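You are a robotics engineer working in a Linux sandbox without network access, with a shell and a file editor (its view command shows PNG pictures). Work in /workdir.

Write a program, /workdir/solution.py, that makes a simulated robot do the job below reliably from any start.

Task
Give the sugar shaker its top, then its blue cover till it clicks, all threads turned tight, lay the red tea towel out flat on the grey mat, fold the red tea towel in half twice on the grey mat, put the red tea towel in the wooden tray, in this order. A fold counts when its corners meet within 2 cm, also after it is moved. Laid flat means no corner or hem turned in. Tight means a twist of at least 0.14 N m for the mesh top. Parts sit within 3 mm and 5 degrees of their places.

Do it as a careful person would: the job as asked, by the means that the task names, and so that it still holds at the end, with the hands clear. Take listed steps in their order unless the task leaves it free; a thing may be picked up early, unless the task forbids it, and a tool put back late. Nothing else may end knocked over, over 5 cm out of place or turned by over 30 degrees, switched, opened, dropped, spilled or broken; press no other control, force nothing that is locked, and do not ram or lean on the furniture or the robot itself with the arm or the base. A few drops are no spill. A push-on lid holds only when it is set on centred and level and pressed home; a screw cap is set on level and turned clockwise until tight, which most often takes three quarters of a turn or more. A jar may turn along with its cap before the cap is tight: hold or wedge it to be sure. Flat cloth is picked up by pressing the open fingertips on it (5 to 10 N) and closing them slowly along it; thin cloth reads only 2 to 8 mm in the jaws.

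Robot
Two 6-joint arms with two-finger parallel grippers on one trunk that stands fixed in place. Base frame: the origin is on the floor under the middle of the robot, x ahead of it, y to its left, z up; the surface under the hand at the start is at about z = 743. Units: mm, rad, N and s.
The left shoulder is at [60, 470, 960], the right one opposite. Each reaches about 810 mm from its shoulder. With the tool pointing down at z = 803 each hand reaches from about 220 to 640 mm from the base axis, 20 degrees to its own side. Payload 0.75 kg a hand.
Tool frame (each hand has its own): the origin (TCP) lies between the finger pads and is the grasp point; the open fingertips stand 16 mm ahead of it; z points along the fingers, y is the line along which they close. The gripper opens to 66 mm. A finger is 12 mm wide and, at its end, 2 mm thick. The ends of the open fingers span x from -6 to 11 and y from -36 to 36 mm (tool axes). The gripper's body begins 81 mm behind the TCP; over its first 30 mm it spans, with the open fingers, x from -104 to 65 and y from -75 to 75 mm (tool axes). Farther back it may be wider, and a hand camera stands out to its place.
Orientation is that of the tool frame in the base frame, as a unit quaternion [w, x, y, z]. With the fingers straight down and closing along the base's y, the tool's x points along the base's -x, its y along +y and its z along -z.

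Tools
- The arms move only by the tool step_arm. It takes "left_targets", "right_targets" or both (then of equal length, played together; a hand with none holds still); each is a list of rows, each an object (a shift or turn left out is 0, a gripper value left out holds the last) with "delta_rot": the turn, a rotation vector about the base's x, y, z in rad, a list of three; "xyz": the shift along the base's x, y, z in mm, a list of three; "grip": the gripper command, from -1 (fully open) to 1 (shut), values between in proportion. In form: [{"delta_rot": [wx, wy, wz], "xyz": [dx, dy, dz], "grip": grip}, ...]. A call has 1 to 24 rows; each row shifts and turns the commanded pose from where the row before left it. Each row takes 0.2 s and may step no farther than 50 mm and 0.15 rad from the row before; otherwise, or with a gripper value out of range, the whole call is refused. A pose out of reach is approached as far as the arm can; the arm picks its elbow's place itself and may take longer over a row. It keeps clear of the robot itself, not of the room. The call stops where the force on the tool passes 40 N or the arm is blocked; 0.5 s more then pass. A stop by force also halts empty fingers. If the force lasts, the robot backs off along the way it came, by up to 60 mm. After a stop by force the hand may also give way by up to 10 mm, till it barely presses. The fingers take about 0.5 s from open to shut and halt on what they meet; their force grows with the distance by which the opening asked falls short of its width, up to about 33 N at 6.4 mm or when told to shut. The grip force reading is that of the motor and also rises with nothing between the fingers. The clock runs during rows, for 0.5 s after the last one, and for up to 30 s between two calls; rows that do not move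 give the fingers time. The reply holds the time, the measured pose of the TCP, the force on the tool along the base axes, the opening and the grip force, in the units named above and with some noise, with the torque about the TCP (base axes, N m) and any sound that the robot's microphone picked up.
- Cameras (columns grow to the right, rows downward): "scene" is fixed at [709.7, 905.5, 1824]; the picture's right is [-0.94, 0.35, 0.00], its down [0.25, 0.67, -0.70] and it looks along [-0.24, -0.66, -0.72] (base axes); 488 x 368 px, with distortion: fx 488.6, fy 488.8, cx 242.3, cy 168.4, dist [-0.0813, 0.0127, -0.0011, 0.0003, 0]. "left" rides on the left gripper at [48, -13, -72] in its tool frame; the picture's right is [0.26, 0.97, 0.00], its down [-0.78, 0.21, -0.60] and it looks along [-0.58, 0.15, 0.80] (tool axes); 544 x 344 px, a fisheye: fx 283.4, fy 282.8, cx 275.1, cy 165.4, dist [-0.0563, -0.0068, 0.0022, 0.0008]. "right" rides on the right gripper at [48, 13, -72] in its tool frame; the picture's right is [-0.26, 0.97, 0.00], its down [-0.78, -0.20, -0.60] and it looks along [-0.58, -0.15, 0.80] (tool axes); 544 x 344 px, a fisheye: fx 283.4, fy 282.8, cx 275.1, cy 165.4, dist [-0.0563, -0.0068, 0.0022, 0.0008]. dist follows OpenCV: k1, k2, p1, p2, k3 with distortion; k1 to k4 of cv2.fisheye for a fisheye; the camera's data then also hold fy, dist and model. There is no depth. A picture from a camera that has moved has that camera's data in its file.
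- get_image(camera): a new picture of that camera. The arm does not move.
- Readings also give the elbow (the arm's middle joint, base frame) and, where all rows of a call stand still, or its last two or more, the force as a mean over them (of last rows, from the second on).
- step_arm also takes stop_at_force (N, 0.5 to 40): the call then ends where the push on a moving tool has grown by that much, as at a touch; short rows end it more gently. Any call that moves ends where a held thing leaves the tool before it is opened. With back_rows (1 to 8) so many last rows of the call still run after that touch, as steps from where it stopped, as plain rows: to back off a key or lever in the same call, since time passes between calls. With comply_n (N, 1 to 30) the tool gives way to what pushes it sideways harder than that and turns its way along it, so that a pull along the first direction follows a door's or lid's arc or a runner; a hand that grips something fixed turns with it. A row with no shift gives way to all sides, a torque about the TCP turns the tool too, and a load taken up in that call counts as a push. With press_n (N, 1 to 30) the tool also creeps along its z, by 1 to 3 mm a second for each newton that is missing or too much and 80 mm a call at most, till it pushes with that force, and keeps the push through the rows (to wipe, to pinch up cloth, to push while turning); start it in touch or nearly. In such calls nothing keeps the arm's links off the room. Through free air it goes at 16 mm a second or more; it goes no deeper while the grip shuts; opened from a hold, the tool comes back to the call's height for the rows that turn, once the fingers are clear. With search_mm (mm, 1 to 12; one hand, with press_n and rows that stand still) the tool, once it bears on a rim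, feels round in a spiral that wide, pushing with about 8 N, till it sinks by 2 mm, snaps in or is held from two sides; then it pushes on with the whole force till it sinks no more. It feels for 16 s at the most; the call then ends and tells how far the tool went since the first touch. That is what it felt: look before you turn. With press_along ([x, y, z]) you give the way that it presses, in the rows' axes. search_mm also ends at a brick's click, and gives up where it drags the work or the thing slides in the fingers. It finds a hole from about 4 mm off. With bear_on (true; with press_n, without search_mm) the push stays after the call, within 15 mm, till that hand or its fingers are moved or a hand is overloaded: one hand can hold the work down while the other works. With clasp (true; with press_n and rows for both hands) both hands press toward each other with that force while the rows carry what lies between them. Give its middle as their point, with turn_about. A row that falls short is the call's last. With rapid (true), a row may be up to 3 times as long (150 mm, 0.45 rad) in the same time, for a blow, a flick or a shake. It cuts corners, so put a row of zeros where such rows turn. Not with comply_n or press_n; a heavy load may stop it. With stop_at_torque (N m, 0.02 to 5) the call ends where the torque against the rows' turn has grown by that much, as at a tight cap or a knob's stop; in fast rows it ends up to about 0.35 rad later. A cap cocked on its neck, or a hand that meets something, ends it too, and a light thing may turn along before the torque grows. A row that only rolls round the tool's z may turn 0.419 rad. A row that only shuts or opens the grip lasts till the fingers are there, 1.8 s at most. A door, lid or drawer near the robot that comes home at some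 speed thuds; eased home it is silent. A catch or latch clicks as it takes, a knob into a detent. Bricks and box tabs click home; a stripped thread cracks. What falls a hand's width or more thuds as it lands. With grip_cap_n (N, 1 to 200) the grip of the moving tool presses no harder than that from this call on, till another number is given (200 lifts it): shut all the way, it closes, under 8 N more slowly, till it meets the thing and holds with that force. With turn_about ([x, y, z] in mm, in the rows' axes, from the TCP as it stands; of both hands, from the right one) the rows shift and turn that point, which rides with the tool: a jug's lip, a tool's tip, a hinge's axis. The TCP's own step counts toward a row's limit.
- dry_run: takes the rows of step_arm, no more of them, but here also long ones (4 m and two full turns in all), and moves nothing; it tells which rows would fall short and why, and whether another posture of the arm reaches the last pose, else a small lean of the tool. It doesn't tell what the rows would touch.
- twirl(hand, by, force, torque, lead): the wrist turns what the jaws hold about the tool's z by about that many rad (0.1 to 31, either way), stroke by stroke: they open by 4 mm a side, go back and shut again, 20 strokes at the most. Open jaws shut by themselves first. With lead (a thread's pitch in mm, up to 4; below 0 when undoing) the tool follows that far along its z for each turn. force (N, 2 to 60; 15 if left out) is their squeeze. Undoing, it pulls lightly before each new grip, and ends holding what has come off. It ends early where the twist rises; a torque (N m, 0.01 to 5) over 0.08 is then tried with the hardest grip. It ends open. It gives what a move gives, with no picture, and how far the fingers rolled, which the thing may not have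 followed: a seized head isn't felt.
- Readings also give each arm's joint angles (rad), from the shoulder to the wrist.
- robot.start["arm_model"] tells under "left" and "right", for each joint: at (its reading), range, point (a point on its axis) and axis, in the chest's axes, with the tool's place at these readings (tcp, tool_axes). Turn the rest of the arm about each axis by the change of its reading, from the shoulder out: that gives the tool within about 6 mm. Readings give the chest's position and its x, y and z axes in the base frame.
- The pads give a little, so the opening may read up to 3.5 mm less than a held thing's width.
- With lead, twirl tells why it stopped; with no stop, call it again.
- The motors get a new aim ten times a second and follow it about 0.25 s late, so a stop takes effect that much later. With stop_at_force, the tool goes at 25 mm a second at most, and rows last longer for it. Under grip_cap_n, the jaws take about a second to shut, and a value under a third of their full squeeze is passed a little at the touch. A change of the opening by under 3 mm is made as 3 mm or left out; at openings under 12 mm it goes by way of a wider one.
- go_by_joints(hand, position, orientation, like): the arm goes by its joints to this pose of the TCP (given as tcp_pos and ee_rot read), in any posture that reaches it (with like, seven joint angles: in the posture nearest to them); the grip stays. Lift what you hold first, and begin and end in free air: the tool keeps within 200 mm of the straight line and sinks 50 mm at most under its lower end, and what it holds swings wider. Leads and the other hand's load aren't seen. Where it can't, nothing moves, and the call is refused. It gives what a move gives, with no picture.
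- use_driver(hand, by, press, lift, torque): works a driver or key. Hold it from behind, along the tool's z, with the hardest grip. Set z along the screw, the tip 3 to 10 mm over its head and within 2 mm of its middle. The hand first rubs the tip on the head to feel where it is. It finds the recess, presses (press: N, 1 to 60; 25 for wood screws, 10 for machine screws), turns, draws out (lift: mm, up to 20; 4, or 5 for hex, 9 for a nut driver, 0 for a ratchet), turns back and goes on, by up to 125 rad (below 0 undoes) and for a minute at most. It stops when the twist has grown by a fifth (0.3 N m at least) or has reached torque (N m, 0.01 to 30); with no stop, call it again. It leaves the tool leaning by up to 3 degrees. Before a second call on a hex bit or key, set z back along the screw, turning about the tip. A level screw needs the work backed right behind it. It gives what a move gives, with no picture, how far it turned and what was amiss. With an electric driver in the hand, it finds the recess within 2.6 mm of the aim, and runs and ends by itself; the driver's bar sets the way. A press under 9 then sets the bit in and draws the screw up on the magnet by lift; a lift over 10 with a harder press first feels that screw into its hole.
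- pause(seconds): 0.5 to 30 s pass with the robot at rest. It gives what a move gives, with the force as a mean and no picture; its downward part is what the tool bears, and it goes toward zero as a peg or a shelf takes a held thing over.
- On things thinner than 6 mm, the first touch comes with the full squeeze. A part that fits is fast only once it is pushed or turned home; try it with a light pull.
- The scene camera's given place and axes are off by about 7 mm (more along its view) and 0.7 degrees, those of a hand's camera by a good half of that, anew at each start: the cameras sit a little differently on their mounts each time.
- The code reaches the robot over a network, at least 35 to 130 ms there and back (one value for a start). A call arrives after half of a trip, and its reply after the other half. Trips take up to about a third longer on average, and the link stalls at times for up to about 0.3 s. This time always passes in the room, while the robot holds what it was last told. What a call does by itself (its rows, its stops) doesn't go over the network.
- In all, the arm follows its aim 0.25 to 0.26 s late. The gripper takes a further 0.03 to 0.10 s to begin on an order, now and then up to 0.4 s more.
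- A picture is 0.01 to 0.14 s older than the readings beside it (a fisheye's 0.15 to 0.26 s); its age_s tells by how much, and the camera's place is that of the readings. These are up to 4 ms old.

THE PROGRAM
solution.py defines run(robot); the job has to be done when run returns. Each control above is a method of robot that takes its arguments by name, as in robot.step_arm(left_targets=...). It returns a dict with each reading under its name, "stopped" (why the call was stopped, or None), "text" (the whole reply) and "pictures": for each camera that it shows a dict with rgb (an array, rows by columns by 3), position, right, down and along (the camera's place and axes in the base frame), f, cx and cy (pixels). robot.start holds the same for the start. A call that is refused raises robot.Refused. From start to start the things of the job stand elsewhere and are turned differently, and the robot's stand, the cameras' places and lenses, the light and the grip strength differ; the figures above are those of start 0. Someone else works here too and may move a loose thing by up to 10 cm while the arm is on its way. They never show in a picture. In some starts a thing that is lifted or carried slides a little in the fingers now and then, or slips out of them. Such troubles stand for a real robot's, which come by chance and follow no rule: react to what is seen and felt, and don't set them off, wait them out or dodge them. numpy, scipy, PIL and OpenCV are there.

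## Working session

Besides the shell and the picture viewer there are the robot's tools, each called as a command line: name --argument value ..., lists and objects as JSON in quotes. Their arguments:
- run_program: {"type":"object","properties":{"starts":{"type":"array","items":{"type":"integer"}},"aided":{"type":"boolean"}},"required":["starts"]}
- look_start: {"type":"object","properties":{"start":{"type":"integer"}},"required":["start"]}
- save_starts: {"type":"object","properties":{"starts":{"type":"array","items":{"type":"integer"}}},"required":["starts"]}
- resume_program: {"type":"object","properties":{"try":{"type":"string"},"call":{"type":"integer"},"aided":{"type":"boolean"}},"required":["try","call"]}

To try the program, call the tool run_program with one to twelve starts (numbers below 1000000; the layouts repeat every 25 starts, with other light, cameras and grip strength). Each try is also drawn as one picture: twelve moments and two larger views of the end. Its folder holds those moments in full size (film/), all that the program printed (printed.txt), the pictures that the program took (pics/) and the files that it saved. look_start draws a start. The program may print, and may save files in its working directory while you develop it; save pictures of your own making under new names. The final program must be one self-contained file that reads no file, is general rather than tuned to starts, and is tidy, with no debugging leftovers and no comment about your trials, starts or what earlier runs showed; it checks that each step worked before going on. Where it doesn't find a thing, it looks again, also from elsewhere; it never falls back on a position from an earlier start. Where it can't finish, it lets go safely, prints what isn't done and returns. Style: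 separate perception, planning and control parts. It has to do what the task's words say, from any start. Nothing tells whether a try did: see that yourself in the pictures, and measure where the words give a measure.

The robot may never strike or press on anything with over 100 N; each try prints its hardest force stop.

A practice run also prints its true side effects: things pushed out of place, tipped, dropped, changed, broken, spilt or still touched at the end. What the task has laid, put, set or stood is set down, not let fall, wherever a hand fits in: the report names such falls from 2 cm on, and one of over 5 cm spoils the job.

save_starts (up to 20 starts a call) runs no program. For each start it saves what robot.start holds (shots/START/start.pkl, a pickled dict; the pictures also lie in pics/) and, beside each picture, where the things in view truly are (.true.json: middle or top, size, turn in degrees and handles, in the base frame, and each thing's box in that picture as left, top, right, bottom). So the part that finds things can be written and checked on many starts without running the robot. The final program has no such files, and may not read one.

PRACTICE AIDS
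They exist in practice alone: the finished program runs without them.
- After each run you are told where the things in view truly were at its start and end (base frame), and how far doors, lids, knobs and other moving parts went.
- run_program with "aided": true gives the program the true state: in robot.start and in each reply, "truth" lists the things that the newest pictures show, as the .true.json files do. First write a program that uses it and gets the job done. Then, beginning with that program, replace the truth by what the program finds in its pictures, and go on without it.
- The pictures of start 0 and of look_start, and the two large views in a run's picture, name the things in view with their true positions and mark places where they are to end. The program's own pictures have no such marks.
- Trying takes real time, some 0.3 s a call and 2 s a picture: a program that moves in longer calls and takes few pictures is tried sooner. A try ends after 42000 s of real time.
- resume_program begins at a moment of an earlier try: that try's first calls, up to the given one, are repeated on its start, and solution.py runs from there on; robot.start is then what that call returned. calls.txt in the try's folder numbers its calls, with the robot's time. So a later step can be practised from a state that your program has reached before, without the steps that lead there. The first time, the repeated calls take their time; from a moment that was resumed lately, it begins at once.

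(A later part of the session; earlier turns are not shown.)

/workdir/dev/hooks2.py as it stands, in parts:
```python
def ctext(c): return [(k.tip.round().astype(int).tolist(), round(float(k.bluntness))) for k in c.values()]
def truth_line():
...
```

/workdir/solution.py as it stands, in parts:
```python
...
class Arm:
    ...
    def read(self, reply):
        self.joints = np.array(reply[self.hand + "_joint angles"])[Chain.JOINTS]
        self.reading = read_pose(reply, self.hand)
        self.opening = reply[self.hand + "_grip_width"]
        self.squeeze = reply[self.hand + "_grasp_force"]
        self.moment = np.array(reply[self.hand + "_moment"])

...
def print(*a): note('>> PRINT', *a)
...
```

```bash
cd /workdir && cat src/30_part_vision.py src/60_setup.py
```

```text
# ======================================================================================
# Perception: the shaker's parts
# ======================================================================================

# A rim of a round part has a radius, a height, a weight in a fit, and a slope by which it stands out from what rises
# above it, which decides how much of its far side shows. A stretch of wall has a radius, two heights and a weight.
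# The level is that of the part's foot over the table; blueness and brightness are ranges for its upper face.
Part = collections.namedtuple("Part", "name height level grip_depth blueness brightness rims walls")
CAN = Part("shaker can", 82.0, 0.0, 26.0, (-0.2, 0.2), (-0.45, 9.0),
           [(22.8, 82.0, 3.0, 99.0), (24.0, 72.0, 1.5, 0.1), (27.0, 69.3, 1.5, 0.0), (27.0, 0.5, 0.7, -0.2)],
           [(24.0, 73.0, 80.0, 4.0), (27.0, 56.0, 67.0, 3.0), (27.0, 40.0, 55.0, 3.0), (27.0, 15.0, 38.0, 3.0)])
TOP = Part("mesh top", 21.0, 0.0, 18.5, (-0.22, 0.22), (-1.6, -0.15),
           [(23.2, 21.0, 2.0, 99.0), (28.0, 0.0, 1.5, 0.0), (28.0, 12.5, 1.0, 0.5), (24.4, 20.0, 1.0, 1.2),
            (24.4, 13.0, 1.0, 0.0)], [(28.0, 1.0, 11.5, 2.0), (24.4, 14.0, 19.5, 1.0)])
COVER = Part("blue cover", 13.0, 0.0, 10.5, (0.22, 9.0), (-9.0, 9.0),
             [(27.5, 12.5, 2.0, 99.0), (28.0, 0.0, 1.5, 0.0)], [(28.0, 1.0, 11.5, 2.0)])
TOP_ON_CAN = TOP._replace(level=72.5, grip_depth=21.0)
COVER_ON_TOP = COVER._replace(level=85.0, grip_depth=22.0)
GOOD_FIT = 0.43

# The covered shaker as it shows from the side, about the middle of its cover.
COVER_SIDE = COVER._replace(rims=[(27.5, 6.0, 2.0, 99.0), (27.5, 6.0, 1.0, 0.0), (28.0, -6.5, 2.0, 0.0)],
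                            walls=[(28.0, -5.5, 5.0, 2.0)])
BODY_SIDE = CAN._replace(rims=[(28.0, -19.0, 1.0, 0.0), (27.0, -91.0, 1.0, -99.0), (27.0, -91.0, 1.0, 0.0)],
                         walls=[(27.0, low, low + 15, 2.0) for low in (-88.0, -72.0, -56.0, -40.0)])


class PartView:
    """How well the outline of a part, put at trial places, agrees with the edges in one picture."""

    ARCS = 16

    def __init__(self, camera, part):
        self.camera, self.part = camera, part
        logs = np.log(camera.rgb + 20.0)
        logs -= np.median(logs[logs.min(2) >= np.percentile(logs.min(2), 90)], axis=0)
        self.blueness, self.brightness = cv2.GaussianBlur(logs[..., 2] - logs[..., 0], (0, 0), 0.5), logs.mean(2)
        self.shade = self.blueness if part.blueness[0] > 0 else self.brightness
        self.slopes = {}

    def slope(self, blur):
        blur = round(blur, 1)
        if blur not in self.slopes:
            self.slopes[blur] = blur * np.dstack(np.gradient(cv2.GaussianBlur(self.shade, (0, 0), blur))[::-1])
        return self.slopes[blur]

    def rim_arcs(self, feet, density):
        """For each foot, short arcs of the rims as seen from it, and the weights of those that face the camera."""
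        rims = np.repeat(np.array(self.part.rims), self.ARCS, 0)[:, :, None]
        angles = np.tile(np.linspace(0, 2 * np.pi, self.ARCS * density, endpoint=False), len(self.part.rims))
        outward = np.stack([np.cos(angles), np.sin(angles), 0 * angles], 1).reshape(-1, density, 3)
        arcs = rims[:, 0, None] * outward + rims[:, 1, None] * UP
        sight = (self.camera.position - feet)[:, None] - arcs.mean(1)
        shows = np.sum(sight * outward.mean(1), -1) > -rims[:, 3, 0] * sight[..., 2] + 8.0
        return np.broadcast_to(arcs, (len(feet),) + arcs.shape), shows * rims[:, 2, 0]

    def wall_lines(self, feet, density):
        """The same for the walls' outlines."""
        walls = np.repeat(np.array(self.part.walls), 2, 0)
        sight = (self.camera.position - feet)[:, None, :2]
        share = walls[:, 0] / length(sight)
        angles = np.arctan2(sight[..., 1], sight[..., 0]) + np.arccos(np.minimum(share, 1)) * np.resize([1, -1], len(walls))
        lines = (walls[:, :1] * np.stack([np.cos(angles), np.sin(angles), 0 * angles], -1))[:, :, None]
        steepness = (self.camera.position - feet)[:, 2:] - walls[:, 2]
        return (lines + np.linspace(walls[:, 1], walls[:, 2], density).T[..., None] * UP,
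                (share < 0.8) * walls[:, 3] / np.hypot(1, steepness / length(sight)))

    def agreement(self, places, blur_mm, density):
        """Edge strength and weight of the outline in view, for rows of x, y, z and, optionally, two tilts."""
        camera, feet = self.camera, places[:, :3]
        model, weight = (np.concatenate(pair, 1) for pair in zip(self.rim_arcs(feet, density), self.wall_lines(feet, density)))
        if places.shape[1] > 3:
            model = model + np.cross(np.pad(places[:, 3:], ((0, 0), (0, 1)))[:, None, None], model)
        pixels = camera.project(feet[:, None, None] + model)
        weight = weight * camera.sees(pixels).all(-1)
        along = unit(np.gradient(pixels, axis=2))
        distance = np.median(length(camera.position - feet - self.part.height * UP))
        slope = sample(self.slope(max(0.8, blur_mm * camera.focal[0] / distance)), pixels)
        edge = np.abs(np.mean(slope[..., 0] * along[..., 1] - slope[..., 1] * along[..., 0], -1))
        strength = (edge / (length(slope).mean(-1) + 0.003)) ** 4 * np.minimum(edge / 0.1, 1.0) ** 0.25
        return np.sum(strength * weight, 1), weight.sum(1)

    def face(self, feet):
        """For each foot: whether the part's upper face is in view, has its hue, and has its usual brightness."""
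        spots = np.array([[0, 0, 0], [13, 0, 0], [-13, 0, 0], [0, 13, 0], [0, -13, 0]]) + self.part.height * UP
        pixels = self.camera.project(feet[:, None] + spots)
        tests = [self.camera.sees(pixels).sum(1) >= 4]
        for image, (low, high) in ((self.blueness, self.part.blueness), (self.brightness, self.part.brightness)):
            value = np.median(sample(image, pixels), axis=1)
            tests.append(tests[-1] & (value > low) & (value < high))
        return np.array(tests)


def part_scores(views, places, blur_mm, density):
    strength, weight = np.sum([view.agreement(places, blur_mm, density) for view in views], axis=0)
    return strength / np.maximum(weight, 1.2 * PartView.ARCS * views[0].part.rims[0][2])


def spot_part(cameras, part, area):
    """The likeliest places of the part's foot in an area, the best first."""
    views, grid = [PartView(camera, part) for camera in cameras], Grid(area, 3.0)
    places = np.dstack([grid.xy, np.full(grid.xy.shape[:2], TABLE_Z + 1 + part.level)]).reshape(-1, 3)
    _, likely, usual = np.any([view.face(places) for view in views], axis=0)
    scores = np.zeros(len(places), np.float32)
    for batch in np.array_split(np.flatnonzero(likely), 1 + likely.sum() // 4000) if likely.any() else []:
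        scores[batch] = part_scores(views, places[batch], 1.5, 2)
    scores = (scores + 0.06 * usual).reshape(grid.xy.shape[:2])
    peaks = np.flatnonzero((scores == cv2.dilate(scores, disc(6))) & (scores > 0))
    return places[peaks[np.argsort(-scores.flat[peaks])]]


def fit_part(cameras, part, guess, spread):
    """The part's frame near a guess at its foot, and its score; the spread is of x, y, z and, if given, two tilts."""
    views = [PartView(camera, part) for camera in cameras]
    spread = np.array(spread, float)
    guess = place = np.r_[guess, np.zeros(len(spread) - 3)]
    steps = np.array([1.0, 1.0, 1.0, 0.03, 0.03])[:len(spread)]
    reaches = [np.arange(-int(2.5 * size / step), int(2.5 * size / step) + 1) * step
               for size, step in zip(spread, (1.5, 1.5, 3.0, 1.0, 1.0))]
    moves = np.array(list(itertools.product(*reaches)))
    near = np.array(list(itertools.product((0, -1, 1), repeat=len(spread)))) * steps
    for moves, blur in [(moves, 1.0)] + [(near * size, max(0.7 * size, 0.3)) for size in np.repeat([1.0, 0.5, 0.2], 4)]:
        places = place + moves
        scores = part_scores(views, places, blur, 5)
        place = places[np.argmax(scores - 0.005 * np.sum(((places - guess) / spread) ** 2, 1))]
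    score = part_scores(views, place[None], 0.6, 5)[0]
    return frame(place[:3], turn(np.pad(place[3:], (0, 6 - len(place))))), score


def match_parts(cameras, parts, target):
    """Which of the parts shows best near a target: the part, its foot and whether all pictures show it; or None."""
    area, matches = np.repeat(target[:2], 2) + [-170, 170, -200, 200], []
    for part in parts:
        views = [PartView(camera, part) for camera in cameras]
        for place in spot_part(cameras, part, area)[:4]:
            pose, score = fit_part(cameras, part, place, (3, 3, 2))
            in_view, hue, usual = np.mean([view.face(pose[None, :3, 3])[:, 0] for view in views], axis=0)
            if hue > 0 and score + 0.08 * (usual - 0.4) > GOOD_FIT:
                matches.append((score + 0.1 * (in_view + usual), part, pose[:3, 3], in_view == 1))
    return max(matches, key=lambda match: match[0])[1:] if matches else None


def spot_fallen_shaker(cameras):
    """The middle of the cover of the shaker that lies on its side, and the heading from its foot to there; or None."""
    grid, z = Grid(TABLE_AREA, 3.0), TABLE_Z + 29
    blue = np.zeros(grid.xy.shape[:2], np.float32)
    for camera in cameras:
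        colours, valid = grid.view(camera, z + 12)
        blue += valid & (colours[..., 2] > 1.8 * colours[..., 0] + 20)
    blue, fits = cv2.GaussianBlur(blue, (0, 0), 6), []
    for angle in np.radians(np.arange(0, 360, 8)) if blue.max() > 0.1 else []:
        lying = frame(at_height(grid.xy.reshape(-1, 2)[blue.argmax()], z), turn(angle * UP) @ turn(np.pi / 2 * LEFT))
        local = [camera.placed(inverse(lying) @ camera.pose) for camera in cameras]
        cover, score = fit_part(local, COVER_SIDE, np.zeros(3), (0.5, 4, 5))
        score += fit_part(local, BODY_SIDE, cover[:3, 3], (0.5, 1.5, 1))[1]
        fits.append((score / 2, carry(lying, cover[:3, 3]), angle))
    best = max(fits, key=lambda fit: fit[0], default=[0.0])
    return best[1:] if best[0] > GOOD_FIT else None

# ======================================================================================
# Planning: getting ready
# ======================================================================================

TRAVEL_Z = 960.0


def rest_pose(hand):
    return tool_pose([340.0, SIDE[hand] * 600.0, 1020.0], SIDE[hand] * 0.3)


def viewing_pose(rig, hand, eye, target, azimuth):
    """The tool pose that puts its camera at the eye, aimed at the target, with the fingers toward the azimuth."""
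    along = unit(np.asarray(target, float) - eye)
    right = unit(np.cross(level_direction(azimuth), along))
    camera = frame(eye, np.array([right, np.cross(along, right), along]).T)
    return camera @ inverse(rig.calibration.seats[hand])


def facing(hand, tip, lean, inward=np.pi / 2):
    """A pose in which the hand points from its own side toward the other hand's."""
    return tip_pose(tip, tool_pose(np.zeros(3), -SIDE[hand] * inward, lean))


def nearest_hand(rig, point):
    return min(HANDS, key=lambda hand: rig.arms[hand].distance(point))


def overlooking(rig, hand, target, height, swing=0.0, ahead=0.3):
    """A pose for a picture of a place on the table; the camera aims past it by a share of its height."""
    arm = rig.arms[hand]
    azimuth = arm.bearing(target) + swing
    target = at_height(target, MAT_Z)
    for setback in (0.35, 0.6, 0.9, 1.3):
        eye = target + height * (UP - setback * level_direction(azimuth))
        pose = viewing_pose(rig, hand, eye, target + ahead * height * level_direction(azimuth), azimuth)
        if arm.reaches(pose):
            break
    return pose


def look_down(rig, targets, height, swing=0.0, ahead=0.3):
    """Pictures from above of one place for each hand; an arm whose wrist has flipped over is put right first."""
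    retire(rig, [hand for hand in targets if abs(rig.arms[hand].joints[3]) > 2.3])
    rig.move({hand: overlooking(rig, hand, target, height, swing, ahead) for hand, target in targets.items()},
             grip=OPEN, rest=3)
    return [rig.look(hand) for hand in targets]


def look_twice(rig, hand, target, height):
    """Two pictures of one place that make up for what the fingers hide."""
    return [look_down(rig, {hand: target}, height, swing, ahead)[0] for swing, ahead in ((-0.4, 0.1), (0.4, 0.4))]


def rise(rig, hands, z=TRAVEL_Z - 40):
    """Lifts hands to a height, drawing them back where the reach asks, and unwinds their wrists."""
    lifts = {}
    for hand in hands:
        arm = rig.arms[hand]
        lift = shifted(arm.pose, UP * max(z - arm.position[2], 0))
        while arm.chain.solve(lift, arm.joints)[1] > 0.5 and arm.distance(lift[:3, 3]) > 500:
            lift = shifted(lift, -15 * level_direction(arm.bearing(lift[:3, 3])))
        lifts[hand] = lift
    if any(pose_gap(lifts[hand], rig.arms[hand].pose)[0] > 5 for hand in hands):
        rig.move(lifts, speed=200.0)
    for hand in hands:
        if abs(rig.arms[hand].joints[5]) > 1.6 and abs(rig.arms[hand].joints[3]) < 0.8:
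            rig.roll(hand, -rig.arms[hand].joints[5])


def retire(rig, hands):
    """Lifts hands and takes them out to their sides, in the usual posture."""
    hands = [hand for hand in hands if pose_gap(rig.arms[hand].pose, rest_pose(hand))[0] > 25]
    if hands:
        rise(rig, hands)
        rig.move({hand: rest_pose(hand) for hand in hands}, speed=240.0)
    for hand in hands:
        if abs(rig.arms[hand].joints[3]) > 1.5 or pose_gap(rig.arms[hand].pose, rest_pose(hand))[1] > 0.3:
            rig.untangle(hand, rest_pose(hand))


def calibrate(rig):
    """Finds the mat and calibrates the arms and cameras on it."""
    calibration = rig.calibration
    retire(rig, HANDS)
    shots = [rig.shot("scene")]
    calibration.mat = find_mat([shots[0][1]])
    if calibration.mat is None:
        rig.move({hand: tool_pose([330.0, SIDE[hand] * 260.0, 1080.0], -SIDE[hand] * 1.1) for hand in HANDS}, rest=2)
        calibration.mat = find_mat([rig.shot(hand)[1] for hand in HANDS])
    if calibration.mat is None:
        raise Failure("the grey mat was not found")
    centre = at_height(calibration.mat, MAT_Z)
    stations = [(0, 330, 330, 0.0), (-170, 290, 250, 0.5), (-220, 170, 330, 0.0), (-150, 170, 210, -0.5),
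                (-70, 210, 320, -0.6), (-40, 240, 200, 0.0), (20, 300, 250, 0.4)]
    for x, y, z, twist in stations:
        goals = {}
        for hand in HANDS:
            eye = centre + [x, SIDE[hand] * (y + 20), z]
            target = centre + [0.2 * x, 0.2 * SIDE[hand] * y, 0]
            goals[hand] = viewing_pose(rig, hand, eye, target, heading(target - eye) + SIDE[hand] * twist)
        rig.move(goals, speed=240.0, rest=3)
        shots += [rig.shot(hand) for hand in HANDS]
    agreeing = np.array(calibration.fit(shots))
    if min(np.median(agreeing[1::2]), np.median(agreeing[2::2])) < 20:
        raise Failure("the hand cameras could not be calibrated on the mat")
```

```bash
cd /workdir && python3 - <<'EOF'
s=open('runs/086_start245/solution.py').read()
i=s.index('def ctext(c)'); j=s.index('LIMIT = ',i)
open('dev/hooks2.py','w').write(s[i:j]); print(s[i:j][1500:])
EOF
cat src/70_spread.py
```

```text
a: 'DONE')
hook('put_towel_down')
_note = Rig.note
def _limited(self, reply):
    if STATE['t'] > LIMIT: raise KeyboardInterrupt('time')
    return _note(self, reply)
Rig.note = _limited
hook('stacked_tips', lambda r, *a: f"GAP {length(r[:, None] - r).max():.0f} true {spread4() if STATE['truth'] else ''}")


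# ======================================================================================
# Planning: spreading the towel
# ======================================================================================

HANG_POINT = np.array([390.0, 0.0, 1310.0])
HANGING_ROLL = -2.4
CATCH_Z = 860.0
FIRST_DROP = 330.0
LONGEST_DROP = 475.0
CATCH_INSET = 20.0
CORNER_OPENING = 44.0
CORNER_MARGINS = np.array([12.0, 9.0])
BEFORE_TABLE = -205.0
MAT_MARGIN = 16.0
DOG_EAR = 6.5
STRETCH_INSET = 22.0
STRETCH_FORCE = 3.0
OVERDRAW = np.array([6.0, 8.0])
OVERHANG = 42.0
FARTHEST_TOUCH = 705.0

# A hold on a corner: the angle from the tool's azimuth to the corner's bisector, how far inside the long and the short
# hem it is, and whether the cloth is pinched up into a ridge.
Hold = collections.namedtuple("Hold", "angle inset ridged")
CAUGHT = Hold(0.0, np.array([13.0, 20.0]), False)


def side_by_side(x, y, z, span, lean):
    return {hand: facing(hand, [x, y + SIDE[hand] * span / 2, z], lean) for hand in HANDS}


def hanging(hand, inward, roll, place=HANG_POINT, lean=1.4):
    """A hand that holds the towel up, rolled as far as the wrist goes so that a corner caught from below hangs unbent."""
    roll *= 1 - 0.3 * (inward - 0.92)
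    return tip_pose(place, tool_pose(np.zeros(3), -SIDE[hand] * inward, lean, -SIDE[hand] * roll))


def half_hanging(arm, roll, goal):
    """The pose half way between holding the towel from above and hanging it up, half way to the goal."""
    return hanging(arm.hand, 0.8, 0.6 * roll, (arm.tip + goal) / 2, 0.9)


def catch_lowest_corner(rig, holder, roll, drop):
    """Takes the hanging towel's lowest corner edge-on with the free hand; gives its distance from the grip."""
    catcher, grip = other(holder), HANG_POINT.copy()

    def turns(share):
        return np.radians(10 + 85 * share), np.radians(80 + 40 * share)

    def towel_frame(share):
        return frame(grip, turn(-SIDE[holder] * turns(share)[0] * UP))

    def holder_pose(share):
        return hanging(holder, turns(share)[0], roll, grip)

    def catching(share, tip, setback):
        pose = facing(catcher, carry(towel_frame(share), tip) + CATCH_INSET * UP, 1.3, turns(share)[1])
        return shifted(pose, -setback * unit(at_height(pose[:3, 2], 0)))

    def watching(share, tip, swing, distance):
        pose = facing(catcher, np.zeros(3), 0.95, turns(share)[1] + swing)
        eye = carry(towel_frame(share), tip) + 50 * UP - distance * unit(at_height(pose[:3, 2], 0))
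        return shifted(pose, eye - carry(pose, rig.calibration.seats[catcher][:3, 3]))

    def sightings(tip, stations, distance):
        """Looks from stations (share of the turn, swing round the tip); gives the tip and the sheet's heading."""
        eyes, guesses, widths = [], [], []
        for share, swing in stations:
            for further, aside in ((0.0, 0.0), (50.0, 0.0), (30.0, 40.0), (30.0, -40.0)):
                aim = at_height(np.clip(tip, -70, 70), np.clip(tip[2] - further, -LONGEST_DROP - 15, -200))
                view = watching(share, aim, swing, distance + further) @ frame([0.0, aside, 0.0])
                carry_cloth(rig, {holder: holder_pose(share), catcher: view}, [holder], rest=6)
                camera, to_towel = rig.look(catcher, hide_arms=False), inverse(towel_frame(share))
                found = lowest_tip(camera, at_height(carry(towel_frame(share), aim), grip[2]))
                if found is not None:
                    eyes.append(carry(to_towel, camera.position))
                    guesses.append(carry(to_towel, found[0]))
                    widths.append(found[1] / length(found[0] - camera.position))
                    tip = meeting_point(eyes, guesses)
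                    break
        if len(eyes) < 2 or length(tip[:2]) > 200 or not 150 < -tip[2] < LONGEST_DROP + 50:
            raise Failure("the hanging towel's lowest corner was not seen")
        return tip, sheet_heading([heading(tip - eye) for eye in eyes], np.array(widths) * length(tip - np.array(eyes)))

    rig.hold_still([catcher], [OPEN])
    tip, sheet = sightings(-drop * UP, [(share, 0.0) for share in (0.9, 0.5, 0.1)], 270.0)
    edge_on = min(np.linspace(0, 1, 21), key=lambda share: abs(np.sin(SIDE[holder] * sum(turns(share)) - sheet)))
    crosswise = np.clip(edge_on + (0.6 if edge_on < 0.5 else -0.6), 0, 1)
    grip[2] = np.clip(CATCH_Z - tip[2], grip[2] - 100, grip[2])
    for share in (edge_on, edge_on, crosswise, crosswise):
        while share > 0.5 and not rig.arms[catcher].reaches(watching(share, tip, 0.0, 230.0)):
            share -= 0.05
        swing = 0.38 if share < 0.42 and rig.arms[catcher].reaches(watching(share, tip, 0.38, 250.0)) else -0.38
        carry_cloth(rig, {holder: holder_pose(share), catcher: watching(share, tip, swing, 250.0)}, [holder], rest=4)
        tip = sightings(tip, [(share, swing), (share, 0.0)], 230.0)[0]
        rig.move({catcher: catching(share, tip, 110.0)})
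        rig.settle({catcher: [catching(share, tip, 70.0), catching(share, tip, -18.0)]}, tolerance=4.0, speed=120.0)
        rig.hold_still([catcher], [SHUT, None, None])
        if holds_cloth(rig.arms[catcher]):
            rig.arms[catcher].hold = CAUGHT
            return length(tip)
        rig.hold_still([catcher], [OPEN])
        rig.move({catcher: catching(share, tip, 110.0)})
    raise Failure("the hanging towel's lowest corner was missed")


def bring_level(rig, holder, roll, span):
    """Brings both hands, each with its corner, to the same height."""
    catcher, level = other(holder), side_by_side(HANG_POINT[0], 0.0, 1100.0, 0.75 * span, 0.3)
    carry_cloth(rig, through({holder: half_hanging(rig.arms[holder], roll, level[holder][:3, 3]),
                              catcher: blend(rig.arms[catcher].pose, level[catcher], 0.5)}, level), HANDS)


def hand_over(rig, holder, roll):
    """Leaves the towel to the other hand, which hangs it up."""
    taker, aside = other(holder), facing(holder, [HANG_POINT[0], SIDE[holder] * 300, 1080], 0.6)
    rig.hold_still([holder], [OPEN])
    carry_cloth(rig, {holder: aside}, [taker])
    carry_cloth(rig, {taker: [half_hanging(rig.arms[taker], roll, HANG_POINT), hanging(taker, 1.5, roll)]}, [taker])


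def holding_corner(arm, tip, inward):
    """The pose in which a held corner points along a level direction into the towel."""
    return arm.leaned(tip, tool_pose(np.zeros(3), heading(inward) - arm.hold.angle))


def pinch_corners(rig, end, corners):
    """Pinches corners of the far (end 1) or near (-1) long hem along that hem, while the inner fingers stay put."""
    poses, shifts = {}, {}
    for hand, corner in corners.items():
        hem, side = (level_direction(heading(corner.inward) + sign * end * SIDE[hand] * np.pi / 4) for sign in (1, -1))
        shifts[hand] = CORNER_OPENING / 2 * hem
        poses[hand] = pinch_pose(rig.arms[hand], corner.tip + (CORNER_MARGINS @ [side, hem] + shifts[hand])[:2], heading(hem))
    if not pinch(rig, poses, CORNER_OPENING, shifts=shifts):
        return False
    for hand, corner in corners.items():
        azimuth = heading(poses[hand][:3, 1]) - np.pi / 2
        rig.arms[hand].hold = Hold(heading(corner.inward) - azimuth, CORNER_MARGINS + [2.0, CORNER_OPENING], True)
    return True


def take_corner(rig, hand, corner, ends=(1, 1, 1)):
    """Pinches a corner after a close look at it; the ends say along which of its hems each try closes."""
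    for end in ends:
        corner = ClothMap(look_down(rig, {hand: corner.tip + 30 * corner.inward}, 200.0)).corner(corner.tip, corner.inward)
        if pinch_corners(rig, end, {hand: corner}):
            return
    raise Failure("the fingers closed without the towel")


def take_by_middle(rig, cloth):
    hand = nearest_hand(rig, cloth.centre)
    retire(rig, [other(hand)])
    if not pinch(rig, {hand: pinch_inside(cloth, rig.arms[hand], 44.0)}, 44.0):
        raise Failure("the fingers closed without the towel")
    return hand, FIRST_DROP


def take_by_corner(rig, cloth):
    hand, corner = min(itertools.product(HANDS, cloth.corners().values()),
                       key=lambda pair: 2 * pair[1].bluntness + ((rig.arms[pair[0]].distance(pair[1].tip) - 420) / 50) ** 2)
    retire(rig, [other(hand)])
    take_corner(rig, hand, corner, (1, -1, 1))
    return hand, LONGEST_DROP


def lift_towel(rig, cloth):
    """Picks the towel up, a heap by its middle and else by a corner, and hangs it up; gives the hand and the drop."""
    hand = nearest_hand(rig, cloth.centre)
    retire(rig, [other(hand)])
    cloth = ClothMap(cloth.cameras + look_twice(rig, hand, cloth.centre, 320.0), MAT_Z + 10)
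    if cloth.share < 0.04:
        raise Failure("the towel is not where it was seen")
    first, second = (take_by_middle, take_by_corner) if cloth.share < 0.48 else (take_by_corner, take_by_middle)
    try:
        hand, drop = first(rig, cloth)
    except Failure:
        hand, drop = second(rig, cloth)
    arm = rig.arms[hand]
    carry_cloth(rig, {hand: [lifted(rig, [hand], 130.0)[hand],
                             facing(hand, at_height((arm.tip + HANG_POINT) / 2, 1150.0), 1.0, 1.2),
                             hanging(hand, 1.5, 0.0)]}, [hand])
    return hand, drop


def lay_diagonal(rig, span):
    """Draws the towel by its taut diagonal onto the mat, so that both free corners show; the hands keep hold."""
    x, y = rig.calibration.mat[0] - MAT_SIZE[0] / 2 + MAT_MARGIN, max(rig.calibration.mat[1], 0.0)

    def station(x, height):
        return {hand: holding_corner(arm, [x, y + SIDE[hand] * (span - 4) / 2, MAT_Z + height], [0, -SIDE[hand]])
                for hand, arm in rig.arms.items()}

    carry_cloth(rig, through(station(450.0, 320.0), station(600.0, 275.0)), HANDS, rest=2)
    carry_cloth(rig, through(station(570.0, 235.0), station(x + 60, 40.0), station(x, 14.0)), HANDS, speed=140.0, rest=2)


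def flaps(camera, grips):
    """Of a towel doubled between two grips: the free end of each hand's long hem, and how surely its flap is on top."""
    long, short = TOWEL_SIZE[::-1] ** 2 / length(TOWEL_SIZE)
    ends, scores = {}, dict.fromkeys(HANDS, 0.0)
    for hand in HANDS:
        along = unit(grips[other(hand)] - grips[hand])
        across = SIDE[hand] * np.array([-along[1], along[0]])
        held = grips[hand] - CATCH_INSET * along
        try:
            ends[hand] = ClothMap([camera]).corner(held + long * along + 0.92 * np.sqrt(long * short) * across,
                                                   -across - 0.2 * along, 90.0)
        except Failure:
            continue
        hem = ends[hand].tip - held
        scores[hand] = stripes_along(camera, held + 0.28 * hem, held + 0.68 * hem, -SIDE[hand] * unit([-hem[1], hem[0]]))
    return ends, scores


def take_upper_flap(rig, favoured):
    """Moves one hand from the laid diagonal to the free corner on top; gives the other hand and whether it worked."""
    grips = {hand: arm.tip[:2] for hand, arm in rig.arms.items()}
    scores = flaps(rig.look("scene"), grips)[1]
    keeper = max(HANDS, key=lambda hand: scores[hand] + 0.1 * (hand == favoured))
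    free = other(keeper)
    let_go(rig, [free], 44.0)
    ends, scores = flaps(look_down(rig, {free: (grips[free] + grips[keeper]) / 2 + [110.0, 0.0]}, 300.0)[0], grips)
    if keeper not in ends or scores[keeper] < max(scores[free], 0.2):
        return keeper, False
    take_corner(rig, free, ends[keeper])
    return keeper, TOWEL_SIZE[0] < length(rig.arms[keeper].tip - rig.arms[free].tip) < TOWEL_SIZE[1]


def take_long_hem(rig, holder, drop):
    """Changes hands at the hanging towel's lowest corner till a diagonal is held, and from it gets a long hem."""
    roll, favoured = 0.0, None
    for count in range(7):
        span = catch_lowest_corner(rig, holder, roll, drop)
        bring_level(rig, holder, roll, span)
        holder = other(holder)
        if count and span > TOWEL_SIZE[1] + 30:
            lay_diagonal(rig, min(span, LONGEST_DROP) - CATCH_INSET)
            holder, taken = take_upper_flap(rig, favoured)
            if taken:
                return
            favoured = other(holder)
            carry_cloth(rig, lifted(rig, [holder], 200.0), [holder])
        roll, drop = HANGING_ROLL, LONGEST_DROP
        hand_over(rig, other(holder), roll)
    raise Failure("no long hem of the towel was caught")


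def towel_place(rig):
    """The frame of the spread towel's middle: on the mat, as near to the robot's middle as its margin lets it."""
    slack, mat = (MAT_SIZE - TOWEL_SIZE) / 2 - MAT_MARGIN, mat_frame(rig.calibration.mat)
    return mat @ frame([-slack[0], np.clip(-mat[1, 3], -slack[1], slack[1]), 0.0])


def lay_by_hem(rig, end):
    """Hangs the towel up by the held hem and draws it out flat: by the far hem over the table's edge, or by the near one."""
    place, finish = towel_place(rig), end * TOWEL_SIZE[0] / 2

    def station(x, height):
        return {hand: holding_corner(arm, carry(place, [x - end * arm.hold.inset[0],
                                                        SIDE[hand] * (TOWEL_SIZE[1] / 2 - arm.hold.inset[1]), height]),
                                     [-end, -SIDE[hand]])
                for hand, arm in rig.arms.items()}

    carry_cloth(rig, through(lifted(rig, HANDS, 70.0), station(-20.0, 230.0), station(-20.0, 310.0)), HANDS)
    if end > 0:
        route = [(BEFORE_TABLE + 12, 300.0), (BEFORE_TABLE + 12, 70.0), (BEFORE_TABLE + 120, 50.0)]
    else:
        route = [(min(220.0, 650.0 - place[0, 3]), 285.0), (125.0, 245.0), (40.0, 185.0)]
    carry_cloth(rig, through(*[station(*point) for point in route + [(finish - 30 * end, 35.0), (finish, 12.0)]]), HANDS,
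                speed=140.0)
    rig.settle(station(finish, 12.0), tolerance=3.0, speed=60.0)
    rig.move(station(finish, 4.0), speed=60.0)
    rig.hold_still(HANDS, [grip_for(12.0)])
    slide_fingers(rig, {hand: arm.hold.ridged * SIDE[hand] * CORNER_OPENING / 2 * place[:3, 1] for hand, arm in rig.arms.items()},
                  12.0, CORNER_OPENING + 4, 2.0, 8)
    rig.move(lifted(rig, HANDS, 80.0), speed=120.0)


def find_towel(rig):
    """A rough map of the towel: by the scene camera, or else by the hands' cameras."""
    retire(rig, HANDS)
    for y in (None, 420.0, 200.0):
        cameras = ([rig.look("scene")] if y is None else
                   look_down(rig, {hand: np.array([470.0, SIDE[hand] * y]) for hand in HANDS}, 380.0))
        try:
            cloth = ClothMap(cameras, MAT_Z + 15)
        except Failure:
            continue
        if cloth.share > 0.07:
            return cloth
    raise Failure("the red towel was not found")


def survey(rig, place, *stations):
    """Maps the towel from above; each station gives a point of the place's frame for each hand that looks."""
    rise(rig, list(stations[0]), 860.0)
    return ClothMap([camera for station in stations for camera in
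                     look_down(rig, {hand: carry(place, [*point, 0.0]) for hand, point in station.items()}, 230.0)])


def bluntest(corners):
    return max(corner.bluntness for corner in corners.values())


def lies_flat(rig, cloth, corners):
    """Whether the towel fills its whole rectangle, and that on the mat."""
    place, miss = fit_rectangle(corners, TOWEL_SIZE)
    tips = carry(inverse(mat_frame(rig.calibration.mat)), [at_height(corner.tip, MAT_Z) for corner in corners.values()])
    return (miss < 7.5 and bluntest(corners) < DOG_EAR and cloth.dent(place, TOWEL_SIZE) < 10
            and np.all(np.abs(tips[:, :2]) < MAT_SIZE / 2 + 12))


def hem_flaws(corners):
    """For both long hems: how much is missing of their length and of their corners."""
    return {end: abs(size - TOWEL_SIZE[1]) + 2 * max(corners[end, hand].bluntness for hand in HANDS)
            for end, size in zip((1, -1), side_lengths(corners)[1])}


def draw_over_edges(rig, corners):
    """Slides the towel past each edge of the mat and back, so that the edge catches and opens what is tucked under."""
    place, mat = fit_rectangle(corners, TOWEL_SIZE)[0], mat_frame(rig.calibration.mat)
    points = {hand: carry(place, [0.0, 0.3 * SIDE[hand] * TOWEL_SIZE[1], 3.0]) for hand in HANDS}
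    tips, trips = np.array([at_height(corner.tip, MAT_Z) for corner in corners.values()]), []
    for axis, sign in itertools.product((0, 1), (1, -1)):
        way = sign * mat[:3, axis]
        hindmost = max(np.sort(tips @ way)[2] - OVERHANG, *(point @ way + 8 for point in points.values()))
        steps = [step for step in np.arange(0.0, mat[:3, 3] @ way + MAT_SIZE[axis] / 2 - hindmost, 2.0)
                 if all(arm.distance(points[hand] + step * way) < FARTHEST_TOUCH for hand, arm in rig.arms.items())]
        trips.append(max(steps, default=0.0) * way)
    poses = {hand: upright(arm, points[hand]) for hand, arm in rig.arms.items()}
    for trip in trips + [np.zeros(3)]:
        poses = {hand: arm.leaned(points[hand] + trip, poses[hand]) for hand, arm in rig.arms.items()}
    touch_down(rig, poses, 0.0, STRETCH_FORCE)
    for trip, sign in itertools.product(trips, (1, -1)):
        slide_fingers(rig, dict.fromkeys(HANDS, sign * trip), 0.0, 0.0, STRETCH_FORCE, 12)
    rig.move(lifted(rig, HANDS, 80.0), speed=120.0)


def stretch_diagonal(rig, corners):
    """Draws the ends of the slacker diagonal apart under the fingertips."""
    end = min((1, -1), key=lambda end: length(corners[end, "left"].tip - corners[-end, "right"].tip))
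    place, poses, shifts = blend(fit_rectangle(corners, TOWEL_SIZE)[0], towel_place(rig), 0.25), {}, {}
    for hand, arm in rig.arms.items():
        corner, signs = corners[end * SIDE[hand], hand], np.array([end, 1.0]) * SIDE[hand]
        point = at_height(corner.tip + STRETCH_INSET * corner.inward, MAT_Z + 3)
        poses[hand] = arm.leaned(point, upright(arm, point))
        shifts[hand] = carry(place, [*signs * (TOWEL_SIZE / 2 + OVERDRAW), 0.0]) - at_height(corner.tip, MAT_Z)
    touch_down(rig, poses, 0.0, STRETCH_FORCE)
    slide_fingers(rig, shifts, 0.0, 0.0, STRETCH_FORCE)
    rig.move(lifted(rig, HANDS, 80.0), speed=120.0)


def smooth_towel(rig):
    """Opens and stretches the towel, or lays it anew by its better hem, till it is flat; gives its map."""
    end, lays, remedies = 1, 0, []
    while True:
        cloth = survey(rig, towel_place(rig), *({hand: (x, SIDE[hand] * y) for hand in HANDS} for x, y in ((115, 185), (-125, 165))))
        if cloth.share < 0.75:
            raise Failure("the towel did not open")
        corners = cloth.corners()
        if lies_flat(rig, cloth, corners):
            return cloth
        shortfall = np.max(TOWEL_SIZE - np.min(side_lengths(corners), axis=1))
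        turned_in = bluntest(corners) >= DOG_EAR or shortfall > (11 if remedies else 22)
        if len(remedies) < 5 and fit_rectangle(corners, TOWEL_SIZE)[1] < 52:
            remedies.append(draw_over_edges if turned_in and draw_over_edges not in remedies[-1:] else stretch_diagonal)
            remedies[-1](rig, corners)
            continue
        flaws = hem_flaws(corners)
        end = end if flaws[end] + 8 < flaws[-end] else -end
        if lays == 3 or flaws[end] > 45:
            raise Failure("the towel did not come to lie flat")
        lays, remedies = lays + 1, []
        if pinch_corners(rig, end, {hand: corners[end, hand] for hand in HANDS}):
            lay_by_hem(rig, end)


def spread_towel(rig):
    """Lays the towel out flat on the mat; gives its map."""
    take_long_hem(rig, *lift_towel(rig, find_towel(rig)))
    lay_by_hem(rig, 1)
    return smooth_towel(rig)


def put_towel_down(rig):
    """Lays the towel on the mat if a hand holds it up, lets go and takes the hands away."""
    idle, arm = sorted(rig.arms.values(), key=lambda arm: (holds_cloth(arm), arm.opening < THICKEST_GRIP, arm.tip[2]))
    hand, place = arm.hand, towel_place(rig)
    rig.hold_still([idle.hand], [OPEN])
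    retire(rig, [idle.hand])
    if arm.opening < THICKEST_GRIP and arm.tip[2] > MAT_Z + 30:
        rise(rig, [hand], 1100.0)
        rig.roll(hand, -arm.joints[5])
        route = [at_height(place[:3, 3] * [0.9, 0, 0], 1100.0), carry(place, [0.0, SIDE[hand] * 160, 15.0])]
        rig.move({hand: [arm.leaned(point, upright(arm, point)) for point in route]}, speed=170.0)
    rig.hold_still([hand], [OPEN])
    retire(rig, HANDS)
```

```bash
cd /workdir && cat src/20_cloth_vision.py
```

```text
# ======================================================================================
# Perception: the towel
# ======================================================================================

def redness(camera):
    """How far each pixel's hue lies toward the towel's red; about 0 for the table, the mat and the wood."""
    red, green, blue = np.log(cv2.GaussianBlur(camera.rgb, (0, 0), 0.7) + 10.0).transpose(2, 0, 1)
    hue = red + blue - 2 * green
    plain = (np.abs(hue) < 0.09) & (green > np.log(80.0))
    hue = hue - (np.median(hue[plain]) if plain.any() else 0.0)
    return np.where((red > green + 0.05) & (red > np.log(45.0)), hue, 0.0).astype(np.float32)


Corner = collections.namedtuple("Corner", "tip inward bluntness")


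class ClothMap:
    """The towel's footprint; nearer cameras count far more."""

    STEP = 1.5

    def __init__(self, cameras, z=MAT_Z + 2):
        self.cameras, self.grid = cameras, Grid(TABLE_AREA, self.STEP)
        points = np.dstack([self.grid.xy, np.full(self.grid.xy.shape[:2], z)])
        votes = np.zeros(points.shape[:2])
        for camera in cameras:
            pixels, nearness = camera.project(points), (200 / length(points - camera.position)) ** 6
            valid, hue = camera.sees(pixels), sample(redness(camera), pixels)
            red = cv2.morphologyEx((hue > 0.1).astype(np.uint8), cv2.MORPH_OPEN, disc(1)) & valid
            cloth = cv2.morphologyEx(red, cv2.MORPH_CLOSE, disc(20))
            votes += cv2.erode(valid.astype(np.uint8), disc(3)) * nearness * (2.0 * cloth - 1)
        contours = cv2.findContours((votes > 0).astype(np.uint8), cv2.RETR_EXTERNAL, cv2.CHAIN_APPROX_NONE)[0]
        if not contours:
            raise Failure("the red towel is not in sight")
        contour = max(contours, key=cv2.contourArea)
        self.mask = cv2.drawContours(np.zeros(votes.shape, np.uint8), [contour], 0, 1, -1)
        beside_bare = cv2.dilate((votes < 0).astype(np.uint8), disc(2))[contour[:, 0, 1], contour[:, 0, 0]] > 0
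        self.outline = self.grid.place(contour[beside_bare, 0])
        self.share = self.mask.sum() * self.STEP ** 2 / TOWEL_SIZE.prod()
        self.depths = cv2.distanceTransform(self.mask, cv2.DIST_L2, 5) * self.STEP

    @property
    def centre(self):
        return self.grid.xy[self.mask > 0].mean(0)

    def depth(self, points):
        """How far inside the footprint these points lie."""
        return sample(self.depths, self.grid.cell(points))

    def dent(self, place, size):
        """How far the outline reaches into a rectangle at the most."""
        inside = np.abs((self.outline - place[:2, 3]) @ place[:2, :2])
        return np.min(size / 2 - inside, axis=1).max()

    def corner(self, near, inward, within=70.0):
        """The outline's tip near a point, the direction that halves it, and how much it lacks of a square corner."""
        close = self.outline[length(self.outline - near[:2]) < within]
        if len(close) < 20:
            raise Failure("a corner of the towel is not where it was expected")
        inward = unit(inward[:2])
        for _ in range(3):
            reach = close @ inward
            tip = close[reach < reach.min() + 2].mean(0)
            offsets = self.outline - tip
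            ring, side = np.abs(length(offsets) - 50) < 25, offsets @ [-inward[1], inward[0]]
            hems = [offsets[ring & (sign * side > 0)].astype(np.float32) for sign in (1, -1)]
            if min(map(len, hems)) < 10:
                break
            lines = np.array([cv2.fitLine(hem, cv2.DIST_HUBER, 0, 0.01, 0.01).reshape(2, 2) for hem in hems])
            inward = unit(np.sign(np.sum(lines[:, 0] * lines[:, 1], 1)) @ lines[:, 0] + 0.01 * inward)
        reach = close @ inward
        return Corner(tip, inward, np.ptp(close[reach < reach.min() + 6] @ [-inward[1], inward[0]]) / 2 - 6)

    def corners(self):
        """The four corners, by end (1 is far from the robot, -1 near) and by the hand on whose side they lie."""
        box = cv2.boxPoints(cv2.minAreaRect(self.grid.xy[self.mask > 0].astype(np.float32)))
        corners = {}
        for end, hand in itertools.product((1, -1), HANDS):
            index = np.argmax((box - box.mean(0)) @ [end / np.ptp(box[:, 0]), SIDE[hand] / np.ptp(box[:, 1])])
            sides = unit(box[[index - 1, index - 3]] - box[index])
            nearest = self.outline[np.argmin(length(self.outline - box[index]))]
            corners[end, hand] = self.corner(nearest, sides.sum(0), 70.0)
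        return corners


def fit_rectangle(corners, size):
    """The frame of the rectangle of this size that fits four corners best, and how far one lies off its place at the most."""
    tips = np.array([at_height(corner.tip, MAT_Z) for corner in corners.values()])
    ideal = np.array([[end * size[0] / 2, SIDE[hand] * size[1] / 2, 0.0] for end, hand in corners])
    place = frame(tips.mean(0), turn(np.arctan2(np.cross(ideal, tips)[:, 2].sum(), np.sum(ideal * tips)) * UP))
    return place, length(carry(place, ideal) - tips).max()


def side_lengths(corners):
    """Of four corners: the lengths of the two sides that lead away from the robot, and of the two others."""
    return (np.array([length(corners[1, hand].tip - corners[-1, hand].tip) for hand in HANDS]),
            np.array([length(corners[end, "left"].tip - corners[end, "right"].tip) for end in (1, -1)]))


def stripes_along(camera, start, end, inward):
    """The share of the pattern's contrast, in a band inside a hem, that stays the same along that hem."""
    shade, best = np.log(camera.rgb[..., 1] + 10), 0.0
    for slant in np.linspace(-12, 12, 7):
        line = np.linspace(start - slant * inward, end + slant * inward, 60)
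        band = line[:, None] + np.arange(8.0, 66.0, 2.0)[:, None] * inward
        pixels = camera.project(np.dstack([band, np.full(band.shape[:2], MAT_Z + 5)]))
        values, valid = sample(shade, pixels), camera.sees(pixels)
        if valid.mean() > 0.5:
            values = (values - values[valid].mean()) * valid
            best = max(best, np.var(values.mean(0)) / (np.var(values) + 1e-9) / valid.mean())
    return best


def plaid_phase(cloth, corner, z):
    """How far a crossing of the plaid's stripes lies from a corner's tip along both hems, and the stripes' directions."""
    camera = min(cloth.cameras, key=lambda camera: length(camera.position[:2] - corner.tip))
    depths, fits = np.mgrid[14.0:92.0, 14.0:92.0].reshape(2, -1).T, []
    angles = 2 * np.pi * depths / PLAID_PERIOD
    waves = np.c_[np.sin(angles), np.cos(angles), np.ones(len(depths))]
    for twist in np.radians(np.arange(-16, 17, 2)):
        axes = turn((heading(corner.inward) - np.pi / 4 + twist) * UP)[:, :2].T
        pixels = camera.project(at_height(corner.tip, z) + depths[None] @ axes)
        red, green, _ = np.log(sample(camera.rgb, pixels)[0] + 10).T
        weights = camera.sees(pixels)[0] * np.exp(-(length(depths - 42) / 42) ** 2)
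        terms = np.linalg.lstsq(waves * weights[:, None], (green - red) * weights, rcond=None)[0]
        misfit = length((waves @ terms - green + red) * weights) / (length(weights) + 1e-9)
        fits.append((misfit, np.arctan2(terms[:2], terms[2:4]) * PLAID_PERIOD / (2 * np.pi), axes[:, :2]))
    return min(fits, key=lambda fit: fit[0])[1:]


def stacked_tips(cloth, stack, z, top_phase):
    """The corners that show in a stack from above: the uppermost by its plaid, and those that stick out under it."""
    phase, axes = plaid_phase(cloth, stack, z)
    close = cloth.outline[length(cloth.outline - stack.tip) < 50]
    return np.array([stack.tip + ((phase - top_phase + 11) % PLAID_PERIOD - 11) @ axes]
                    + [close[np.argmin(close @ level_direction(heading(stack.inward) + side)[:2])] for side in (-0.4, 0, 0.4)])


def crease_across(camera, corner):
    """How clearly a dark line runs across a corner of two layers, as where the upper one's tip is tucked under."""
    axes = turn((heading(corner.inward) - np.pi / 4) * UP)[:, :2].T
    points = at_height(corner.tip, MAT_Z + 3) + np.mgrid[-1:31:0.5, -1:31:0.5].transpose(1, 2, 0) @ axes
    shade = cv2.GaussianBlur(np.log(sample(camera.rgb, camera.project(points))[..., 0] + 10), (0, 0), 1.5)
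    return cv2.filter2D(cv2.Sobel(shade, -1, 1, 1), -1, np.eye(13)[::-1].copy())[12:-12, 12:-12].max()


def relief(cameras, points):
    """How high the plaid lies over a raster of points: where its pictures from several places agree best."""
    def blurred(values, width):
        return cv2.GaussianBlur(values.astype(np.float32), (0, 0), width)

    shades = [blurred(np.log((camera.rgb[..., 0] + 10) / (camera.rgb[..., 1] + 10)), 0.7) for camera in cameras]
    heights, scores = np.arange(-6.0, 32.0), []
    for height in heights:
        views = []
        for camera, shade in zip(cameras, shades):
            pixels = camera.project(points + height * UP)
            values, valid = sample(shade, pixels), camera.sees(pixels)
            views.append(((values - blurred(values * valid, 3) / (blurred(valid, 3) + 1e-3)) * valid, valid))
        sums = np.sum([(blurred(one * two, 5), np.sqrt(blurred(one ** 2 * in_two, 5) * blurred(two ** 2 * in_one, 5)))
                       for (one, in_one), (two, in_two) in itertools.combinations(views, 2)], axis=0)
        scores.append((sums[0] / (sums[1] + 1e-4)).ravel())
    return heights[0] + peak_offsets(np.transpose(scores))[0].reshape(points.shape[:2])


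def lump_height(cameras, tips, z):
    """How far a packet bulges on average near the last of its four tips, as it does over a corner that is turned in."""
    hems = unit(sorted(tips[1:3] - tips[3], key=length))
    points = at_height(tips[3], z) + np.mgrid[0:120:1.5, 0:120:1.5].transpose(1, 2, 0) @ np.pad(hems, ((0, 0), (0, 1)))
    heights = relief(cameras, points)[4:, 4:]
    return heights[:66, :46].mean() - np.percentile(heights, 25)


def lowest_tip(camera, grip):
    """A guess at the lowest point of the towel that hangs from the grip and its width just above, or None."""
    step, across = 1.5, unit(np.cross(grip - camera.position, UP))
    drop, side = np.meshgrid(np.arange(0.0, grip[2] - MAT_Z, step), np.arange(-180.0, 180.0, step), indexing="ij")
    points = grip + side[..., None] * across - drop[..., None] * UP
    pixels = camera.project(points)
    valid = camera.sees(pixels)
    red = cv2.morphologyEx((valid & (sample(redness(camera), pixels) > 0.1)).astype(np.uint8), cv2.MORPH_OPEN,
                           np.ones((3, 1), np.uint8))
    _, labels, stats, _ = cv2.connectedComponentsWithStats(cv2.morphologyEx(red, cv2.MORPH_CLOSE, disc(5)))
    towel = (labels > 0) & (stats[labels, cv2.CC_STAT_AREA] > 400)
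    if not towel.any():
        return None
    rows, columns = np.nonzero(towel)
    row, column = rows.max(), int(np.median(columns[rows >= rows.max() - 1]))
    if row + 5 > len(valid) or not valid[row:row + 5, max(column - 4, 0):column + 5].all():
        return None
    _, parts = cv2.connectedComponents(towel[max(row - 17, 0):row + 1].astype(np.uint8))
    own = parts[-1][towel[row]][0]
    return points[row, column], step * np.sum(parts[0] == own)


def meeting_point(eyes, guesses):
    """The point nearest to the lines of sight from the eyes through the guesses, as low as the lowest line passes."""
    eyes, guesses = np.array(eyes), np.array(guesses)
    rays, distances = unit(guesses - eyes), length(guesses - eyes)
    weights = (np.eye(3) - 0.999 * rays[:, :, None] * rays[:, None]) / distances[:, None, None] ** 2
    point = np.linalg.solve(weights.sum(0), np.einsum("nij,nj->i", weights, guesses))
    return at_height(point, np.min(eyes[:, 2] + rays[:, 2] * length(point - eyes)))


def sheet_heading(headings, widths):
    """The heading of an upright sheet that looks this wide along these headings."""
    candidates = np.radians(np.arange(0.0, 180.0, 3.0))
    shown = np.abs(np.sin(np.array(headings) - candidates[:, None]))
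    return candidates[np.argmax(shown @ widths / length(shown))]


# ======================================================================================
# Perception: the tray
# ======================================================================================

def spot_tray(cameras, step):
    """The frame of the middle of the tray's floor, with x along its length, or None."""
    grid = Grid(TABLE_AREA, step)
    votes = np.zeros(grid.xy.shape[:2])
    for camera in cameras:
        colours, valid = grid.view(camera, TRAY_RIM_Z)
        red, green, blue = np.log((colours + 5) / table_white(camera)).transpose(2, 0, 1)
        wood = (green - blue > 0.15) & (red - green > 0.05) & (red - green < 1.5 * (green - blue)) & (red > -1.5)
        red_cloth = ((red + blue - 2 * green > 0.2) & (red - green > 0.3)).astype(np.uint8)
        covered = cv2.morphologyEx(cv2.morphologyEx(red_cloth, cv2.MORPH_OPEN, disc(1)), cv2.MORPH_CLOSE, disc(13 / step))
        votes += valid * np.where(covered, 0.3, 2.0 * wood - 1)
    votes = np.clip(votes, -1, 1)
    x, y, angle, score = best_rectangle(grid, votes, -votes, TRAY_SIZE, 15.0, np.radians(np.arange(-44, 45, 2)))
    return frame([x, y, TRAY_FLOOR_Z], turn(angle * UP)) if score > 0.4 else None
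```

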